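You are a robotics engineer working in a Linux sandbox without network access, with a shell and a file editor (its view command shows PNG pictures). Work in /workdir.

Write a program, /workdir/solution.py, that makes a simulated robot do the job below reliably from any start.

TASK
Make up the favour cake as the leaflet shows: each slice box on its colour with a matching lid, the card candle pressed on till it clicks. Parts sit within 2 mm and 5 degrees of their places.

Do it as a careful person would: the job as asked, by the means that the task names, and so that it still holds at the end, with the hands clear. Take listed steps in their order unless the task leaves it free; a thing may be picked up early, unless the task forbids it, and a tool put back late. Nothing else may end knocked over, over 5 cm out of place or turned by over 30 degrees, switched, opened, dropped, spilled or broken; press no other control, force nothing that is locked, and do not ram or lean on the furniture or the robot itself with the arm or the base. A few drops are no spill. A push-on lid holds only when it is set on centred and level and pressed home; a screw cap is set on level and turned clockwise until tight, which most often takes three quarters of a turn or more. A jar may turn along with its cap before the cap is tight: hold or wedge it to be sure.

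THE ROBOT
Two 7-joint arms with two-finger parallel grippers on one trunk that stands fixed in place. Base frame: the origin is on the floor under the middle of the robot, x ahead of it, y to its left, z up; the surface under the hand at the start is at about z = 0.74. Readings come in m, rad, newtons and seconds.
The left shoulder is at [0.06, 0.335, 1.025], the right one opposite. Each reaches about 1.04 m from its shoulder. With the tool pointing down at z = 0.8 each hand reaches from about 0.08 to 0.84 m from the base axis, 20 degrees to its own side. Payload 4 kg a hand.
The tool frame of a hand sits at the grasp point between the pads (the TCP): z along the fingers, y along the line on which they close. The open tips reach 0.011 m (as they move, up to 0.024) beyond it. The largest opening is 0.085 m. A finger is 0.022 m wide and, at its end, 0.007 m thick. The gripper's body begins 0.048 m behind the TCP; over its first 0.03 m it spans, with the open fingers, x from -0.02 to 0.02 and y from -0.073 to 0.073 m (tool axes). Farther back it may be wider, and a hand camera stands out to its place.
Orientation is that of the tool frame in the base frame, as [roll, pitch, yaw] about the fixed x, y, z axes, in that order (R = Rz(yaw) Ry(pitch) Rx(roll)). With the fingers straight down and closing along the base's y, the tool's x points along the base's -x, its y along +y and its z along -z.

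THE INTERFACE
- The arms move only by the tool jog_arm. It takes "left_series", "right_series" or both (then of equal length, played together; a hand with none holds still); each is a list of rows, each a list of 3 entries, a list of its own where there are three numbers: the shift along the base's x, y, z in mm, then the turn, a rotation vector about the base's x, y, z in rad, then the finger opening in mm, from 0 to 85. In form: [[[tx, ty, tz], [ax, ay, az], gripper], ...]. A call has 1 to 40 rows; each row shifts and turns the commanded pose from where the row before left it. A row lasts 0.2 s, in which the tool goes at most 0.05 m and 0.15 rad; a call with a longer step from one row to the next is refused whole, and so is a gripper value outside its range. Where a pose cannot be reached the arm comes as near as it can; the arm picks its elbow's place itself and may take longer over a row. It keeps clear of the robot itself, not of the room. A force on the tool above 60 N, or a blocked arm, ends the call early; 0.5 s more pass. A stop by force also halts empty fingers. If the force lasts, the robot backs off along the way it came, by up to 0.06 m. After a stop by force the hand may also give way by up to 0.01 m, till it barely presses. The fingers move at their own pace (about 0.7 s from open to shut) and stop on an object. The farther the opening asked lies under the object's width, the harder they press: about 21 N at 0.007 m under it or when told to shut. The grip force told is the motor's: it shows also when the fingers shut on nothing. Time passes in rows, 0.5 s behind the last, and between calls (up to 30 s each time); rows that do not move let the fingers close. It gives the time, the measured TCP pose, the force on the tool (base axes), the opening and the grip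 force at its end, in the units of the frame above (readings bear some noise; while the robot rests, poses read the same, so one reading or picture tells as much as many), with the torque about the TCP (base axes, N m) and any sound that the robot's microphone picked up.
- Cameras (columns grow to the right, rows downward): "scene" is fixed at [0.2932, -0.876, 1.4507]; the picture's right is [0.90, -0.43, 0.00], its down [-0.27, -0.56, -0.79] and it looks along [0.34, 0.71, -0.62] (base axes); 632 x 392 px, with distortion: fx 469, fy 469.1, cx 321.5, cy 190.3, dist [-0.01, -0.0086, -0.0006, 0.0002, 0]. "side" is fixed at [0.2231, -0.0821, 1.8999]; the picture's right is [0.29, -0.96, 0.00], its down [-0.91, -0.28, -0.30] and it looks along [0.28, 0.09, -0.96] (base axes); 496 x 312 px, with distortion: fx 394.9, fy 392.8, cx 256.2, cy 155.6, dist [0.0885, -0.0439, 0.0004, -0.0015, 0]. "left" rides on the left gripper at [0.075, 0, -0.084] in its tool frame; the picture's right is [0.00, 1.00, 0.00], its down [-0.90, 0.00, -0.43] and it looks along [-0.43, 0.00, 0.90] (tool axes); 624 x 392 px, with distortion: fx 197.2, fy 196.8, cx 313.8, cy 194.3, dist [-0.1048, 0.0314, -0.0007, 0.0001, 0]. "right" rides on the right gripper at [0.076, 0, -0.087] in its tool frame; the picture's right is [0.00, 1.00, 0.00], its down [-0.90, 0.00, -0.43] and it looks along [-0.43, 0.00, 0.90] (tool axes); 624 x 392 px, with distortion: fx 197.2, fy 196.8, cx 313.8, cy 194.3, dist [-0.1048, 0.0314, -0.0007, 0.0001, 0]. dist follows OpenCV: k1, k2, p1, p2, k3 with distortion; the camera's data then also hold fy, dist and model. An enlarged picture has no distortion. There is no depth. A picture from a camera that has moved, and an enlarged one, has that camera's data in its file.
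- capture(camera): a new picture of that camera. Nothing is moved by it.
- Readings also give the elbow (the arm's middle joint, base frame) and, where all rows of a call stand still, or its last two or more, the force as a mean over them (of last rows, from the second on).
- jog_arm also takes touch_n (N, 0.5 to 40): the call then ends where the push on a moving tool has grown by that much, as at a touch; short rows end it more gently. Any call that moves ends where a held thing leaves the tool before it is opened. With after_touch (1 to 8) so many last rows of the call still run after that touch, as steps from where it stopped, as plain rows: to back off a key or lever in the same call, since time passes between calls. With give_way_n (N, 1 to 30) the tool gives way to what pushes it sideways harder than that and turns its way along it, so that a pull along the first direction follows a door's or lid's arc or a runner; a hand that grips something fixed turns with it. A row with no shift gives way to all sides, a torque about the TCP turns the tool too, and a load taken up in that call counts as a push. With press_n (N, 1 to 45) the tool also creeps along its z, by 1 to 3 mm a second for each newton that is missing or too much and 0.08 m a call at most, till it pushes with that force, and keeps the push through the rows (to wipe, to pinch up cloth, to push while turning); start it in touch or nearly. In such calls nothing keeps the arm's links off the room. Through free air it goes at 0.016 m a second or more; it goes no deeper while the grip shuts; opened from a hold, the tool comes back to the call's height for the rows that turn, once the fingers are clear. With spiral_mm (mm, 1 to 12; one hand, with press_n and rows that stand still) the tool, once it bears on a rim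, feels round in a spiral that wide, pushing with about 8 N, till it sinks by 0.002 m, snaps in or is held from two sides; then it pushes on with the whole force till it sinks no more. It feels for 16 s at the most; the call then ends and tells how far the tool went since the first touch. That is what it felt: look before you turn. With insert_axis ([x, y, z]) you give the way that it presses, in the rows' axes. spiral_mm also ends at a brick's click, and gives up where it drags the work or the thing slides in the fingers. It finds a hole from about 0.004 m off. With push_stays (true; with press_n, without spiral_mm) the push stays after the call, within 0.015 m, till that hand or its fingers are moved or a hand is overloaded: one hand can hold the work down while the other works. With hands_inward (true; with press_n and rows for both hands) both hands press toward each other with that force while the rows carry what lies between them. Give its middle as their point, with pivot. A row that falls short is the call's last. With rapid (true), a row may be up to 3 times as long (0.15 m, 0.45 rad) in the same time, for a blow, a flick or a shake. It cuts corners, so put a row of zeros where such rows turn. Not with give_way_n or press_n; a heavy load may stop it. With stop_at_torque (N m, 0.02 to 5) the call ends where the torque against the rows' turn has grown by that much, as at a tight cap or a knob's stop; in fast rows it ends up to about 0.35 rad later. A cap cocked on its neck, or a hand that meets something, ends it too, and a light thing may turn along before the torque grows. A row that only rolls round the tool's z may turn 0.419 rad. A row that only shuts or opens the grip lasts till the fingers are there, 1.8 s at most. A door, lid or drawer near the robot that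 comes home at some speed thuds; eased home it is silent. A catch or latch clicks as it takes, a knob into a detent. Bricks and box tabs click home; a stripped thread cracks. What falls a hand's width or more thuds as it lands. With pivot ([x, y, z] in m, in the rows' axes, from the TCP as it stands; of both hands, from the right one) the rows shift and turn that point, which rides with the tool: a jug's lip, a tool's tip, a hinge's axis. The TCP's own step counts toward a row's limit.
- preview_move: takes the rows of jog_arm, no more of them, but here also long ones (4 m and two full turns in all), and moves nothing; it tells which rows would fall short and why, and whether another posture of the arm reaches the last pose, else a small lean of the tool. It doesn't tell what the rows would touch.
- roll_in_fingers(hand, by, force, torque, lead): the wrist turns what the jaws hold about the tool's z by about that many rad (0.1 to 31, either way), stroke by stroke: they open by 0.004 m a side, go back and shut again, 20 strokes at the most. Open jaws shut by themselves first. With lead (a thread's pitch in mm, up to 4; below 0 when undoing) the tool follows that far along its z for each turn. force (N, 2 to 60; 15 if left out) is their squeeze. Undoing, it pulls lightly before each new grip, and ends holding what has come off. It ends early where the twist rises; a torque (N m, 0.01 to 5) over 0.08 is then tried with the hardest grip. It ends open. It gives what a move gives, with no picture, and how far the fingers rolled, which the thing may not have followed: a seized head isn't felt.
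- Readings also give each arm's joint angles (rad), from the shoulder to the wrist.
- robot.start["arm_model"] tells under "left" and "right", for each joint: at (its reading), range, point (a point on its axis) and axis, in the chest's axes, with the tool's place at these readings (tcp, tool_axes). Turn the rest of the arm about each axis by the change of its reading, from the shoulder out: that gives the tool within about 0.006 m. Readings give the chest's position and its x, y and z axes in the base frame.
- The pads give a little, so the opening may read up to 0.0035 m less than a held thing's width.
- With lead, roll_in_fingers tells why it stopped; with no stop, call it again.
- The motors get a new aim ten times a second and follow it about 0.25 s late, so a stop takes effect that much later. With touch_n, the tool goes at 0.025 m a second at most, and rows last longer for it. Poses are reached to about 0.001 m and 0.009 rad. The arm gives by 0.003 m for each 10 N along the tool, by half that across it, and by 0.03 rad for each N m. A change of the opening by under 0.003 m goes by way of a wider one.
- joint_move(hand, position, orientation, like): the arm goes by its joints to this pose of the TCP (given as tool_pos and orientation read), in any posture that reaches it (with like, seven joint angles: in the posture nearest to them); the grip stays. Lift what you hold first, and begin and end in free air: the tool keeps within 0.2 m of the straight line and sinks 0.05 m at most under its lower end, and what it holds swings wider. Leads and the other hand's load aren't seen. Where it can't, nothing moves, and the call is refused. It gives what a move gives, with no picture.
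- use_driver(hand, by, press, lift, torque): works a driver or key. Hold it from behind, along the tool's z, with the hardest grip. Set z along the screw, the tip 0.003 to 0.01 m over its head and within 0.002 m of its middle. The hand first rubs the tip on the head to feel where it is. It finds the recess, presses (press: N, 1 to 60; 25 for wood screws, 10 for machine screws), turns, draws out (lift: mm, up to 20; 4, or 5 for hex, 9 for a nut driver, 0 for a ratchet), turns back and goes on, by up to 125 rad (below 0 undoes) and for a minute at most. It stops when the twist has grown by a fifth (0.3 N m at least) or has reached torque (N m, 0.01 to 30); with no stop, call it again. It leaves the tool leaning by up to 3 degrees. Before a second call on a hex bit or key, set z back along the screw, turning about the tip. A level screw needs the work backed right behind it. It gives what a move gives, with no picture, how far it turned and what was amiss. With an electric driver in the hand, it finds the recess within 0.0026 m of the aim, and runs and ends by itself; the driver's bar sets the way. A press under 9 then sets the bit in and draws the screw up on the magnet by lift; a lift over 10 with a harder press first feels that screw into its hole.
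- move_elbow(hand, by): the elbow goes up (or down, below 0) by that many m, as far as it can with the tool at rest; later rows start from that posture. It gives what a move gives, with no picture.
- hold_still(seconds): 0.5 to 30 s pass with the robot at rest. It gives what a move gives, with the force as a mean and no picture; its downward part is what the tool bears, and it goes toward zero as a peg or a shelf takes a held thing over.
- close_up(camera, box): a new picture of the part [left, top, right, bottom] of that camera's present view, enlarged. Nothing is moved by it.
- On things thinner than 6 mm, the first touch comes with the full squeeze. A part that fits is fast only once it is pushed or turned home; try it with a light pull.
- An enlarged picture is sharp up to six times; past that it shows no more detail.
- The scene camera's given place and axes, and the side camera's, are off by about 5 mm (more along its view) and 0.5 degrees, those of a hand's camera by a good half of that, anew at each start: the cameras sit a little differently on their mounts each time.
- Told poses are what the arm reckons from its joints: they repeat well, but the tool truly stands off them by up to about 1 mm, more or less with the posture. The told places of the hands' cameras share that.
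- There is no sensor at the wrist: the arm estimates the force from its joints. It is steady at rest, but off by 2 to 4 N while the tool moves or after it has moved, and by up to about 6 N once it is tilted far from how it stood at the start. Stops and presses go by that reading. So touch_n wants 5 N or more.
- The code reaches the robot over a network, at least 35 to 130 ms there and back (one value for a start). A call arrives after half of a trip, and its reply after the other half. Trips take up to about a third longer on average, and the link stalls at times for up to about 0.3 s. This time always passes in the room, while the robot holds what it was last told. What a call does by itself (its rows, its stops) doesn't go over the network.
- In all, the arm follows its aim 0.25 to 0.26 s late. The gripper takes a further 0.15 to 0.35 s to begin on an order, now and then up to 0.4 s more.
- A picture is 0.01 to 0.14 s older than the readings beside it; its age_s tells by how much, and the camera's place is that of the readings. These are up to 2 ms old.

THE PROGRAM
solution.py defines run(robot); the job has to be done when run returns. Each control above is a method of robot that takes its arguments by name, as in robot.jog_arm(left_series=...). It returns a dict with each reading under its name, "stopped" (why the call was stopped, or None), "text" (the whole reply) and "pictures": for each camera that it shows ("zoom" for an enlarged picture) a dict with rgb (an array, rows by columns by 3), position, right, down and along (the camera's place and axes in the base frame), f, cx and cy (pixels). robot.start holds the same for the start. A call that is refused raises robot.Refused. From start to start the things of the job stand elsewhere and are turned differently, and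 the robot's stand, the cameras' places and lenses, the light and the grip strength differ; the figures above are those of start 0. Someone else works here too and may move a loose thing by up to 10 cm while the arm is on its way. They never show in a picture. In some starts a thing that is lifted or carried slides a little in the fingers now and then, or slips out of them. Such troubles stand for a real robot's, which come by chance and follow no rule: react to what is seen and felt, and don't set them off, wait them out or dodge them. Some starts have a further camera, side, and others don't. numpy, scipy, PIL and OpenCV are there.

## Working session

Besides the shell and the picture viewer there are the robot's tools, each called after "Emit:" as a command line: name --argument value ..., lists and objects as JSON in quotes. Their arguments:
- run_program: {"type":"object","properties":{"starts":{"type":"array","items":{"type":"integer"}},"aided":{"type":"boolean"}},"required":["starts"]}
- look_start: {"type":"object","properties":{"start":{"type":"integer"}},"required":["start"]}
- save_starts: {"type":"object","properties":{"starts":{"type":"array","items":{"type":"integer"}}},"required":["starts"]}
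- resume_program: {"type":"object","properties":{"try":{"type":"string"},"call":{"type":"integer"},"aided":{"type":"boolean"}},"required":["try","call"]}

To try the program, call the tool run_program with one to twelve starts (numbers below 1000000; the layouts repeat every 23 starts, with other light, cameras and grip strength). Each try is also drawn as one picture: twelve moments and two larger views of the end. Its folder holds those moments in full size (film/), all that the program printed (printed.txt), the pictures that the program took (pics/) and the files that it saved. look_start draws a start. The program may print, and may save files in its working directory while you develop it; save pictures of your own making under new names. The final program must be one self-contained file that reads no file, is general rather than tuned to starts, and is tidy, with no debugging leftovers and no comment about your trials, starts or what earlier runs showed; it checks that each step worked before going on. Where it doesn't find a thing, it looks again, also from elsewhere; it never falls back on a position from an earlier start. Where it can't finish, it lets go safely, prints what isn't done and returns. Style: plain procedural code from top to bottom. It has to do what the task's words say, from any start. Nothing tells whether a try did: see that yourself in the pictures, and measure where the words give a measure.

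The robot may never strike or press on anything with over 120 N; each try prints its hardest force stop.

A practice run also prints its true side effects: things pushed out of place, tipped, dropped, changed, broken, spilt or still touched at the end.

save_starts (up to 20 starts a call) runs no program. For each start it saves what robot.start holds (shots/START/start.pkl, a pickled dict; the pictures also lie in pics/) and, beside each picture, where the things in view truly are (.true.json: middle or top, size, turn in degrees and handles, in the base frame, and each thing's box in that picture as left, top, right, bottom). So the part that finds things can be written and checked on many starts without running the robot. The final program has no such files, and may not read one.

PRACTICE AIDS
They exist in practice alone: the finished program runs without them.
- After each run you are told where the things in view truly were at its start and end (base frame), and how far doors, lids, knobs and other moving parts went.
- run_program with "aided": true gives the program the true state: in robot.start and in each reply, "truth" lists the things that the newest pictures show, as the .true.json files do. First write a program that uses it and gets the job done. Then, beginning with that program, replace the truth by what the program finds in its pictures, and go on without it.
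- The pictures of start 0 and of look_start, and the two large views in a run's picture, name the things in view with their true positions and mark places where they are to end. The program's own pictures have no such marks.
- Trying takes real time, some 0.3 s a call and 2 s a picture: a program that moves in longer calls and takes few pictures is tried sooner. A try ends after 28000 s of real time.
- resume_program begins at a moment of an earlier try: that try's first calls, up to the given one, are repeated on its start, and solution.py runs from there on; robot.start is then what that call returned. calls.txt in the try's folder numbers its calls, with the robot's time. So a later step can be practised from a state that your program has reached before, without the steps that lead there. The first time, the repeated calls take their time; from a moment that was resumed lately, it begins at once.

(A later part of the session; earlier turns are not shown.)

Emit:
run_program --starts '[3037,3038,3039,3040,3041,3042,3043,3044,3045,3046,3047]'

```text
start 3037: the program ran to its end; ended at 515 s after 286 calls; force stops 0; side effects: none; picture: runs/032_start3037/film.png
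truly, at the start (base frame, m): cake board middle [0.615, -0.02, 0.754], turned -90.0 degrees; pink slice box middle [0.393, -0.034, 0.762], turned -101.0 degrees; pink slice lid middle [0.815, -0.376, 0.754], turned 32.0 degrees; yellow slice box middle [0.433, 0.208, 0.762], turned -148.0 degrees; yellow slice lid middle [0.501, -0.214, 0.754], turned 10.0 degrees; teal slice box middle [0.649, 0.377, 0.762], turned 154.0 degrees; teal slice lid middle [0.615, -0.217, 0.754], turned 112.0 degrees; pink slice box middle [0.57, 0.176, 0.762], turned -137.0 degrees; pink slice lid middle [0.389, -0.3, 0.754], turned 71.0 degrees; yellow slice box middle [0.407, 0.348, 0.762], turned 83.0 degrees; yellow slice lid middle [0.729, -0.228, 0.754], turned 133.0 degrees; teal slice box middle [0.807, 0.288, 0.762], turned -167.0 degrees; teal slice lid middle [0.678, -0.363, 0.754], turned -167.0 degrees; card candle middle [0.755, -0.02, 0.8], turned -88.0 degrees
truly, at the end (base frame, m): cake board middle [0.615, -0.02, 0.754], turned -90.0 degrees; pink slice box middle [0.57, -0.02, 0.768], turned 89.0 degrees; pink slice lid middle [0.569, -0.02, 0.798], turned 89.0 degrees; yellow slice box middle [0.637, 0.018, 0.768], turned -30.0 degrees; yellow slice lid middle [0.593, -0.06, 0.798], turned 150.0 degrees; teal slice box middle [0.637, -0.06, 0.768], turned -150.0 degrees; teal slice lid middle [0.637, -0.06, 0.798], turned -150.0 degrees; pink slice box middle [0.659, -0.02, 0.768], turned -90.0 degrees; pink slice lid middle [0.66, -0.021, 0.798], turned -90.0 degrees; yellow slice box middle [0.593, -0.059, 0.768], turned 150.0 degrees; yellow slice lid middle [0.637, 0.018, 0.798], turned -30.0 degrees; teal slice box middle [0.592, 0.019, 0.768], turned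 30.0 degrees; teal slice lid middle [0.592, 0.019, 0.798], turned 30.0 degrees; card candle middle [0.615, -0.02, 0.809], turned -88.0 degrees; brass button middle [0.503, 0.69, 0.746], turned -90.0 degrees; long divider middle [0.567, 0.715, 0.766], turned -90.0 degrees
the cake is made up

start 3038: the program ran to its end; ended at 522 s after 288 calls; force stops 0; side effects: none; picture: runs/032_start3038/film.png
truly, at the start (base frame, m): cake board middle [0.606, -0.036, 0.754], turned -89.0 degrees; pink slice box middle [0.52, 0.148, 0.762], turned 62.0 degrees; pink slice lid middle [0.796, -0.403, 0.754], turned 90.0 degrees; yellow slice box middle [0.646, 0.145, 0.762], turned -153.0 degrees; yellow slice lid middle [0.414, -0.075, 0.754], turned 87.0 degrees; teal slice box middle [0.628, 0.278, 0.762], turned 70.0 degrees; teal slice lid middle [0.556, -0.267, 0.754], turned 95.0 degrees; pink slice box middle [0.39, 0.037, 0.762], turned -108.0 degrees; pink slice lid middle [0.576, -0.379, 0.754], turned 160.0 degrees; yellow slice box middle [0.49, 0.293, 0.762], turned -128.0 degrees; yellow slice lid middle [0.654, -0.273, 0.754], turned 33.0 degrees; teal slice box middle [0.772, 0.311, 0.762], turned 154.0 degrees; teal slice lid middle [0.791, -0.287, 0.754], turned -18.0 degrees; card candle middle [0.733, 0.151, 0.8], turned -88.0 degrees; peg block middle [0.733, 0.151, 0.75], turned -88.0 degrees
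truly, at the end (base frame, m): cake board middle [0.606, -0.036, 0.754], turned -89.0 degrees; pink slice box middle [0.651, -0.035, 0.768], turned -88.0 degrees; pink slice lid middle [0.562, -0.037, 0.798], turned 92.0 degrees; yellow slice box middle [0.585, -0.075, 0.768], turned 151.0 degrees; yellow slice lid middle [0.585, -0.075, 0.798], turned 151.0 degrees; teal slice box middle [0.63, -0.075, 0.768], turned -149.0 degrees; teal slice lid middle [0.63, -0.075, 0.798], turned -149.0 degrees; pink slice box middle [0.562, -0.037, 0.768], turned 91.0 degrees; pink slice lid middle [0.652, -0.035, 0.798], turned -88.0 degrees; yellow slice box middle [0.629, 0.004, 0.768], turned -29.0 degrees; yellow slice lid middle [0.628, 0.004, 0.798], turned -29.0 degrees; teal slice box middle [0.583, 0.003, 0.768], turned 31.0 degrees; teal slice lid middle [0.583, 0.002, 0.798], turned 31.0 degrees; card candle middle [0.606, -0.036, 0.809], turned -87.0 degrees; brass button middle [0.503, 0.69, 0.746], turned -90.0 degrees; long divider middle [0.567, 0.715, 0.766], turned -90.0 degrees
the cake is made up

start 3039: the program ran to its end; ended at 534 s after 292 calls; force stops 0; side effects: none; picture: runs/032_start3039/film.png
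truly, at the start (base frame, m): cake board middle [0.601, 0.032, 0.754], turned -91.0 degrees; pink slice box middle [0.511, 0.29, 0.762], turned -80.0 degrees; pink slice lid middle [0.724, -0.137, 0.754], turned 145.0 degrees; yellow slice box middle [0.743, 0.364, 0.762], turned 3.0 degrees; yellow slice lid middle [0.395, -0.105, 0.754], turned -133.0 degrees; teal slice box middle [0.642, 0.42, 0.762], turned -82.0 degrees; teal slice lid middle [0.681, -0.378, 0.754], turned 7.0 degrees; pink slice box middle [0.65, 0.24, 0.762], turned -91.0 degrees; pink slice lid middle [0.393, -0.368, 0.754], turned 149.0 degrees; yellow slice box middle [0.384, 0.032, 0.762], turned -110.0 degrees; yellow slice lid middle [0.508, -0.174, 0.754], turned -98.0 degrees; teal slice box middle [0.503, 0.428, 0.762], turned 48.0 degrees; teal slice lid middle [0.609, -0.183, 0.754], turned -72.0 degrees; card candle middle [0.749, 0.12, 0.8], turned -90.0 degrees
truly, at the end (base frame, m): cake board middle [0.601, 0.032, 0.754], turned -91.0 degrees; pink slice box middle [0.556, 0.033, 0.768], turned 90.0 degrees; pink slice lid middle [0.646, 0.033, 0.798], turned -90.0 degrees; yellow slice box middle [0.578, -0.006, 0.768], turned 150.0 degrees; yellow slice lid middle [0.578, -0.005, 0.798], turned 150.0 degrees; teal slice box middle [0.623, -0.007, 0.768], turned -150.0 degrees; teal slice lid middle [0.58, 0.072, 0.798], turned 30.0 degrees; pink slice box middle [0.646, 0.032, 0.768], turned -90.0 degrees; pink slice lid middle [0.556, 0.032, 0.798], turned 90.0 degrees; yellow slice box middle [0.624, 0.071, 0.768], turned -30.0 degrees; yellow slice lid middle [0.623, 0.071, 0.798], turned -31.0 degrees; teal slice box middle [0.579, 0.072, 0.768], turned 30.0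 degrees; teal slice lid middle [0.624, -0.006, 0.798], turned -150.0 degrees; card candle middle [0.601, 0.032, 0.809], turned -90.0 degrees; brass button middle [0.503, 0.74, 0.746], turned -90.0 degrees; long divider middle [0.567, 0.765, 0.766], turned -90.0 degrees
setback: the yellow box is no longer where it was
the cake is made up

start 3040: the program ran to its end; ended at 563 s after 311 calls; force stops 0; side effects: none; picture: runs/032_start3040/film.png
truly, at the start (base frame, m): cake board middle [0.665, -0.07, 0.754], turned -90.0 degrees; pink slice box middle [0.498, 0.149, 0.762], turned 162.0 degrees; pink slice lid middle [0.847, -0.349, 0.754], turned -83.0 degrees; yellow slice box middle [0.424, -0.029, 0.762], turned -56.0 degrees; yellow slice lid middle [0.484, -0.238, 0.754], turned -100.0 degrees; teal slice box middle [0.782, 0.118, 0.762], turned -174.0 degrees; teal slice lid middle [0.652, -0.289, 0.754], turned -128.0 degrees; pink slice box middle [0.642, 0.143, 0.762], turned 111.0 degrees; pink slice lid middle [0.516, -0.47, 0.754], turned -64.0 degrees; yellow slice box middle [0.54, 0.333, 0.762], turned -102.0 degrees; yellow slice lid middle [0.77, -0.238, 0.754], turned 174.0 degrees; teal slice box middle [0.674, 0.328, 0.762], turned 113.0 degrees; teal slice lid middle [0.716, -0.515, 0.754], turned -159.0 degrees; card candle middle [0.812, 0.007, 0.8], turned -90.0 degrees
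truly, at the end (base frame, m): cake board middle [0.665, -0.07, 0.754], turned -90.0 degrees; pink slice box middle [0.711, -0.069, 0.768], turned -90.0 degrees; pink slice lid middle [0.621, -0.07, 0.798], turned 90.0 degrees; yellow slice box middle [0.688, -0.031, 0.768], turned -30.0 degrees; yellow slice lid middle [0.688, -0.031, 0.798], turned -30.0 degrees; teal slice box middle [0.688, -0.109, 0.768], turned -150.0 degrees; teal slice lid middle [0.688, -0.109, 0.798], turned -150.0 degrees; pink slice box middle [0.621, -0.07, 0.768], turned 90.0 degrees; pink slice lid middle [0.711, -0.069, 0.798], turned -90.0 degrees; yellow slice box middle [0.644, -0.109, 0.768], turned 150.0 degrees; yellow slice lid middle [0.644, -0.109, 0.798], turned 150.0 degrees; teal slice box middle [0.643, -0.031, 0.768], turned 30.0 degrees; teal slice lid middle [0.644, -0.03, 0.798], turned 31.0 degrees; card candle middle [0.665, -0.07, 0.809], turned -60.0 degrees; brass button middle [0.553, 0.64, 0.746], turned -90.0 degrees; long divider middle [0.617, 0.665, 0.766], turned -90.0 degrees
setback: the yellow box is no longer where it was
the cake is made up

start 3041: the program ran to its end; ended at 584 s after 306 calls; force stops 0; side effects: none; picture: runs/032_start3041/film.png
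truly, at the start (base frame, m): cake board middle [0.599, -0.051, 0.754], turned -91.0 degrees; pink slice box middle [0.326, 0.001, 0.762], turned -110.0 degrees; pink slice lid middle [0.817, -0.446, 0.754], turned -168.0 degrees; yellow slice box middle [0.822, 0.156, 0.762], turned -10.0 degrees; yellow slice lid middle [0.451, -0.257, 0.754], turned 176.0 degrees; teal slice box middle [0.568, 0.289, 0.762], turned 164.0 degrees; teal slice lid middle [0.462, -0.417, 0.754], turned 40.0 degrees; pink slice box middle [0.567, 0.129, 0.762], turned 98.0 degrees; pink slice lid middle [0.609, -0.433, 0.754], turned -90.0 degrees; yellow slice box middle [0.45, 0.28, 0.762], turned 62.0 degrees; yellow slice lid middle [0.693, -0.296, 0.754], turned -141.0 degrees; teal slice box middle [0.748, 0.274, 0.762], turned -152.0 degrees; teal slice lid middle [0.582, -0.315, 0.754], turned -81.0 degrees; card candle middle [0.704, 0.102, 0.8], turned -70.0 degrees; peg block middle [0.704, 0.102, 0.75], turned -70.0 degrees
truly, at the end (base frame, m): cake board middle [0.599, -0.051, 0.754], turned -91.0 degrees; pink slice box middle [0.555, -0.05, 0.768], turned 89.0 degrees; pink slice lid middle [0.555, -0.05, 0.798], turned 89.0 degrees; yellow slice box middle [0.576, -0.089, 0.768], turned 149.0 degrees; yellow slice lid middle [0.576, -0.089, 0.798], turned 149.0 degrees; teal slice box middle [0.578, -0.012, 0.768], turned 29.0 degrees; teal slice lid middle [0.577, -0.011, 0.798], turned 29.0 degrees; pink slice box middle [0.644, -0.052, 0.768], turned -91.0 degrees; pink slice lid middle [0.644, -0.052, 0.798], turned -91.0 degrees; yellow slice box middle [0.623, -0.012, 0.768], turned -31.0 degrees; yellow slice lid middle [0.623, -0.013, 0.798], turned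 -31.0 degrees; teal slice box middle [0.621, -0.09, 0.768], turned -151.0 degrees; teal slice lid middle [0.621, -0.089, 0.798], turned -151.0 degrees; card candle middle [0.599, -0.051, 0.809], turned -71.0 degrees; brass button middle [0.503, 0.64, 0.746], turned -90.0 degrees; long divider middle [0.567, 0.665, 0.766], turned -90.0 degrees
setback: the pink box is no longer where it was
the cake is made up

start 3042: the program ran to its end; ended at 497 s after 271 calls; force stops 0; side effects: none; picture: runs/032_start3042/film.png
truly, at the start (base frame, m): cake board middle [0.664, -0.034, 0.754], turned -91.0 degrees; pink slice box middle [0.513, 0.144, 0.762], turned -2.0 degrees; pink slice lid middle [0.865, -0.337, 0.754], turned 1.0 degrees; yellow slice box middle [0.513, -0.032, 0.762], turned -94.0 degrees; yellow slice lid middle [0.575, -0.267, 0.754], turned -35.0 degrees; teal slice box middle [0.786, 0.191, 0.762], turned -89.0 degrees; teal slice lid middle [0.671, -0.215, 0.754], turned 91.0 degrees; pink slice box middle [0.683, 0.266, 0.762], turned -111.0 degrees; pink slice lid middle [0.48, -0.39, 0.754], turned 155.0 degrees; yellow slice box middle [0.67, 0.141, 0.762], turned -152.0 degrees; yellow slice lid middle [0.749, -0.222, 0.754], turned -96.0 degrees; teal slice box middle [0.934, 0.31, 0.762], turned 10.0 degrees; teal slice lid middle [0.694, -0.338, 0.754], turned -165.0 degrees; card candle middle [0.808, 0.087, 0.8], turned -87.0 degrees; peg block middle [0.808, 0.087, 0.75], turned -87.0 degrees
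truly, at the end (base frame, m): cake board middle [0.664, -0.034, 0.754], turned -91.0 degrees; pink slice box middle [0.62, -0.034, 0.768], turned 89.0 degrees; pink slice lid middle [0.62, -0.034, 0.798], turned 89.0 degrees; yellow slice box middle [0.687, 0.004, 0.768], turned -31.0 degrees; yellow slice lid middle [0.687, 0.004, 0.798], turned -31.0 degrees; teal slice box middle [0.686, -0.074, 0.768], turned -150.0 degrees; teal slice lid middle [0.643, 0.005, 0.798], turned 29.0 degrees; pink slice box middle [0.709, -0.035, 0.768], turned -90.0 degrees; pink slice lid middle [0.709, -0.036, 0.798], turned -90.0 degrees; yellow slice box middle [0.642, -0.073, 0.768], turned 149.0 degrees; yellow slice lid middle [0.642, -0.073, 0.798], turned 149.0 degrees; teal slice box middle [0.642, 0.005, 0.768], turned 29.0 degrees; teal slice lid middle [0.686, -0.074, 0.798], turned -150.0 degrees; card candle middle [0.664, -0.034, 0.809], turned -87.0 degrees; brass button middle [0.553, 0.69, 0.746], turned -90.0 degrees; long divider middle [0.617, 0.715, 0.766], turned -90.0 degrees
the cake is made up

start 3043: the program ran to its end; ended at 556 s after 297 calls; force stops 0; side effects: none; picture: runs/032_start3043/film.png
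truly, at the start (base frame, m): cake board middle [0.666, 0.039, 0.754], turned -90.0 degrees; pink slice box middle [0.788, 0.448, 0.762], turned 70.0 degrees; pink slice lid middle [0.771, -0.193, 0.754], turned -179.0 degrees; yellow slice box middle [0.49, 0.153, 0.762], turned 52.0 degrees; yellow slice lid middle [0.639, -0.122, 0.754], turned -91.0 degrees; teal slice box middle [0.646, 0.486, 0.762], turned 80.0 degrees; teal slice lid middle [0.649, -0.3, 0.754], turned 142.0 degrees; pink slice box middle [0.517, 0.515, 0.762], turned 176.0 degrees; pink slice lid middle [0.51, -0.324, 0.754], turned -167.0 degrees; yellow slice box middle [0.467, 0.335, 0.762], turned 102.0 degrees; yellow slice lid middle [0.408, -0.113, 0.754], turned -147.0 degrees; teal slice box middle [0.787, 0.304, 0.762], turned -18.0 degrees; teal slice lid middle [0.468, 0.028, 0.754], turned 178.0 degrees; card candle middle [0.811, 0.175, 0.8], turned -106.0 degrees
truly, at the end (base frame, m): cake board middle [0.666, 0.039, 0.754], turned -90.0 degrees; pink slice box middle [0.621, 0.039, 0.768], turned 90.0 degrees; pink slice lid middle [0.622, 0.039, 0.798], turned 90.0 degrees; yellow slice box middle [0.689, 0.078, 0.768], turned -30.0 degrees; yellow slice lid middle [0.644, 0.001, 0.798], turned 150.0 degrees; teal slice box middle [0.689, 0.0, 0.768], turned -150.0 degrees; teal slice lid middle [0.645, 0.079, 0.798], turned 30.0 degrees; pink slice box middle [0.712, 0.038, 0.768], turned -90.0 degrees; pink slice lid middle [0.713, 0.038, 0.798], turned -90.0 degrees; yellow slice box middle [0.645, 0.0, 0.768], turned 150.0 degrees; yellow slice lid middle [0.688, 0.077, 0.798], turned -30.0 degrees; teal slice box middle [0.645, 0.078, 0.768], turned 30.0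 degrees; teal slice lid middle [0.689, 0.0, 0.798], turned -150.0 degrees; card candle middle [0.666, 0.039, 0.809], turned -106.0 degrees; brass button middle [0.553, 0.79, 0.746], turned -90.0 degrees; long divider middle [0.617, 0.815, 0.766], turned -90.0 degrees
setback: the yellow box slipped out of the fingers
the cake is made up

start 3044: the program ran to its end; ended at 530 s after 293 calls; force stops 0; side effects: none; picture: runs/032_start3044/film.png
truly, at the start (base frame, m): cake board middle [0.615, 0.08, 0.754], turned -90.0 degrees; pink slice box middle [0.362, 0.064, 0.762], turned -115.0 degrees; pink slice lid middle [0.798, -0.306, 0.754], turned -134.0 degrees; yellow slice box middle [0.627, 0.393, 0.762], turned -61.0 degrees; yellow slice lid middle [0.509, -0.207, 0.754], turned 103.0 degrees; teal slice box middle [0.836, 0.362, 0.762], turned 54.0 degrees; teal slice lid middle [0.444, -0.07, 0.754], turned -126.0 degrees; pink slice box middle [0.701, 0.246, 0.762], turned -37.0 degrees; pink slice lid middle [0.473, -0.365, 0.754], turned -34.0 degrees; yellow slice box middle [0.448, 0.469, 0.762], turned -105.0 degrees; yellow slice lid middle [0.708, -0.161, 0.754], turned 4.0 degrees; teal slice box middle [0.563, 0.269, 0.762], turned 72.0 degrees; teal slice lid middle [0.608, -0.131, 0.754], turned -78.0 degrees; card candle middle [0.769, 0.147, 0.8], turned -66.0 degrees
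truly, at the end (base frame, m): cake board middle [0.615, 0.08, 0.754], turned -90.0 degrees; pink slice box middle [0.57, 0.08, 0.768], turned 90.0 degrees; pink slice lid middle [0.571, 0.08, 0.798], turned 89.0 degrees; yellow slice box middle [0.638, 0.118, 0.768], turned -30.0 degrees; yellow slice lid middle [0.638, 0.118, 0.798], turned -30.0 degrees; teal slice box middle [0.593, 0.119, 0.768], turned 30.0 degrees; teal slice lid middle [0.593, 0.119, 0.798], turned 29.0 degrees; pink slice box middle [0.661, 0.08, 0.768], turned -90.0 degrees; pink slice lid middle [0.661, 0.08, 0.798], turned -90.0 degrees; yellow slice box middle [0.593, 0.041, 0.768], turned 149.0 degrees; yellow slice lid middle [0.593, 0.041, 0.798], turned 150.0 degrees; teal slice box middle [0.637, 0.041, 0.768], turned -150.0 degrees; teal slice lid middle [0.637, 0.041, 0.798], turned -151.0 degrees; card candle middle [0.615, 0.08, 0.809], turned -66.0 degrees; brass button middle [0.503, 0.79, 0.746], turned -90.0 degrees; long divider middle [0.567, 0.815, 0.766], turned -90.0 degrees
the cake is made up

start 3045: the program ran to its end; ended at 623 s after 324 calls; force stops 0; side effects: none; picture: runs/032_start3045/film.png
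truly, at the start (base frame, m): cake board middle [0.615, 0.08, 0.754], turned -90.0 degrees; pink slice box middle [0.656, 0.399, 0.762], turned 107.0 degrees; pink slice lid middle [0.897, -0.232, 0.754], turned 167.0 degrees; yellow slice box middle [0.68, 0.289, 0.762], turned -76.0 degrees; yellow slice lid middle [0.338, -0.121, 0.754], turned -105.0 degrees; teal slice box middle [0.543, 0.364, 0.762], turned -144.0 degrees; teal slice lid middle [0.679, -0.084, 0.754], turned -4.0 degrees; pink slice box middle [0.336, 0.222, 0.762], turned -159.0 degrees; pink slice lid middle [0.51, -0.116, 0.754], turned -70.0 degrees; yellow slice box middle [0.562, 0.517, 0.762], turned -26.0 degrees; yellow slice lid middle [0.408, 0.062, 0.754], turned 145.0 degrees; teal slice box middle [0.862, 0.374, 0.762], turned 79.0 degrees; teal slice lid middle [0.559, -0.256, 0.754], turned -60.0 degrees; card candle middle [0.753, 0.176, 0.8], turned -94.0 degrees; peg block middle [0.753, 0.176, 0.75], turned -94.0 degrees
truly, at the end (base frame, m): cake board middle [0.615, 0.08, 0.754], turned -90.0 degrees; pink slice box middle [0.66, 0.08, 0.768], turned -90.0 degrees; pink slice lid middle [0.571, 0.08, 0.798], turned 90.0 degrees; yellow slice box middle [0.639, 0.118, 0.768], turned -30.0 degrees; yellow slice lid middle [0.639, 0.119, 0.798], turned -30.0 degrees; teal slice box middle [0.638, 0.041, 0.768], turned -150.0 degrees; teal slice lid middle [0.638, 0.041, 0.798], turned -150.0 degrees; pink slice box middle [0.571, 0.079, 0.768], turned 90.0 degrees; pink slice lid middle [0.66, 0.079, 0.798], turned -90.0 degrees; yellow slice box middle [0.593, 0.04, 0.768], turned 150.0 degrees; yellow slice lid middle [0.594, 0.04, 0.798], turned 150.0 degrees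; teal slice box middle [0.594, 0.118, 0.768], turned 30.0 degrees; teal slice lid middle [0.594, 0.118, 0.798], turned 30.0 degrees; card candle middle [0.615, 0.08, 0.809], turned -90.0 degrees; brass button middle [0.503, 0.79, 0.746], turned -90.0 degrees; long divider middle [0.567, 0.815, 0.766], turned -90.0 degrees
setback: the yellow lid slipped out of the fingers
the cake is made up

start 3046: the program ran to its end; ended at 524 s after 287 calls; force stops 0; side effects: none; picture: runs/032_start3046/film.png
truly, at the start (base frame, m): cake board middle [0.615, 0.03, 0.754], turned -90.0 degrees; pink slice box middle [0.335, 0.304, 0.762], turned -33.0 degrees; pink slice lid middle [0.453, -0.355, 0.754], turned -87.0 degrees; yellow slice box middle [0.728, 0.259, 0.762], turned -64.0 degrees; yellow slice lid middle [0.621, -0.202, 0.754], turned 148.0 degrees; teal slice box middle [0.503, 0.355, 0.762], turned -72.0 degrees; teal slice lid middle [0.482, -0.211, 0.754], turned -49.0 degrees; pink slice box middle [0.566, 0.187, 0.762], turned -172.0 degrees; pink slice lid middle [0.729, -0.256, 0.754], turned -1.0 degrees; yellow slice box middle [0.44, 0.049, 0.762], turned -60.0 degrees; yellow slice lid middle [0.739, -0.148, 0.754], turned 27.0 degrees; teal slice box middle [0.797, 0.401, 0.762], turned 156.0 degrees; teal slice lid middle [0.726, -0.342, 0.754], turned 90.0 degrees; card candle middle [0.752, 0.072, 0.8], turned -89.0 degrees; peg block middle [0.752, 0.072, 0.75], turned -89.0 degrees
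truly, at the end (base frame, m): cake board middle [0.615, 0.03, 0.754], turned -90.0 degrees; pink slice box middle [0.57, 0.03, 0.768], turned 90.0 degrees; pink slice lid middle [0.66, 0.029, 0.798], turned -90.0 degrees; yellow slice box middle [0.592, -0.009, 0.768], turned 150.0 degrees; yellow slice lid middle [0.637, 0.069, 0.798], turned -30.0 degrees; teal slice box middle [0.638, -0.009, 0.768], turned -150.0 degrees; teal slice lid middle [0.593, 0.069, 0.798], turned 30.0 degrees; pink slice box middle [0.66, 0.029, 0.768], turned -90.0 degrees; pink slice lid middle [0.571, 0.029, 0.798], turned 90.0 degrees; yellow slice box middle [0.637, 0.069, 0.768], turned -30.0 degrees; yellow slice lid middle [0.593, -0.01, 0.798], turned 150.0 degrees; teal slice box middle [0.593, 0.069, 0.768], turned 30.0 degrees; teal slice lid middle [0.637, -0.009, 0.798], turned -150.0 degrees; card candle middle [0.615, 0.03, 0.809], turned -89.0 degrees; brass button middle [0.503, 0.74, 0.746], turned -90.0 degrees; long divider middle [0.567, 0.765, 0.766], turned -90.0 degrees
the cake is made up

start 3047: the program ran to its end; ended at 531 s after 282 calls; force stops 0; side effects: none; picture: runs/032_start3047/film.png
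truly, at the start (base frame, m): cake board middle [0.655, -0.068, 0.754], turned -89.0 degrees; pink slice box middle [0.476, -0.039, 0.762], turned 63.0 degrees; pink slice lid middle [0.727, -0.466, 0.754], turned -161.0 degrees; yellow slice box middle [0.625, 0.264, 0.762], turned -116.0 degrees; yellow slice lid middle [0.45, -0.235, 0.754], turned -36.0 degrees; teal slice box middle [0.407, 0.151, 0.762], turned -104.0 degrees; teal slice lid middle [0.618, -0.359, 0.754], turned -161.0 degrees; pink slice box middle [0.669, 0.146, 0.762], turned 79.0 degrees; pink slice lid middle [0.856, -0.399, 0.754], turned -31.0 degrees; yellow slice box middle [0.527, 0.143, 0.762], turned -158.0 degrees; yellow slice lid middle [0.741, -0.275, 0.754], turned -35.0 degrees; teal slice box middle [0.762, 0.308, 0.762], turned 75.0 degrees; teal slice lid middle [0.479, -0.349, 0.754], turned -76.0 degrees; card candle middle [0.792, 0.102, 0.8], turned -119.0 degrees; peg block middle [0.792, 0.102, 0.75], turned -119.0 degrees
truly, at the end (base frame, m): cake board middle [0.655, -0.068, 0.754], turned -89.0 degrees; pink slice box middle [0.7, -0.067, 0.768], turned -89.0 degrees; pink slice lid middle [0.7, -0.067, 0.798], turned -89.0 degrees; yellow slice box middle [0.634, -0.107, 0.768], turned 151.0 degrees; yellow slice lid middle [0.676, -0.028, 0.798], turned -29.0 degrees; teal slice box middle [0.679, -0.106, 0.768], turned -149.0 degrees; teal slice lid middle [0.679, -0.106, 0.798], turned -149.0 degrees; pink slice box middle [0.61, -0.069, 0.768], turned 91.0 degrees; pink slice lid middle [0.61, -0.069, 0.798], turned 91.0 degrees; yellow slice box middle [0.677, -0.028, 0.768], turned -29.0 degrees; yellow slice lid middle [0.634, -0.107, 0.798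], turned 151.0 degrees; teal slice box middle [0.632, -0.029, 0.768], turned 32.0 degrees; teal slice lid middle [0.632, -0.029, 0.798], turned 32.0 degrees; card candle middle [0.655, -0.068, 0.809], turned -118.0 degrees; brass button middle [0.553, 0.64, 0.746], turned -90.0 degrees; long divider middle [0.617, 0.665, 0.766], turned -90.0 degrees
setback: the teal lid is no longer where it was
the cake is made up
```

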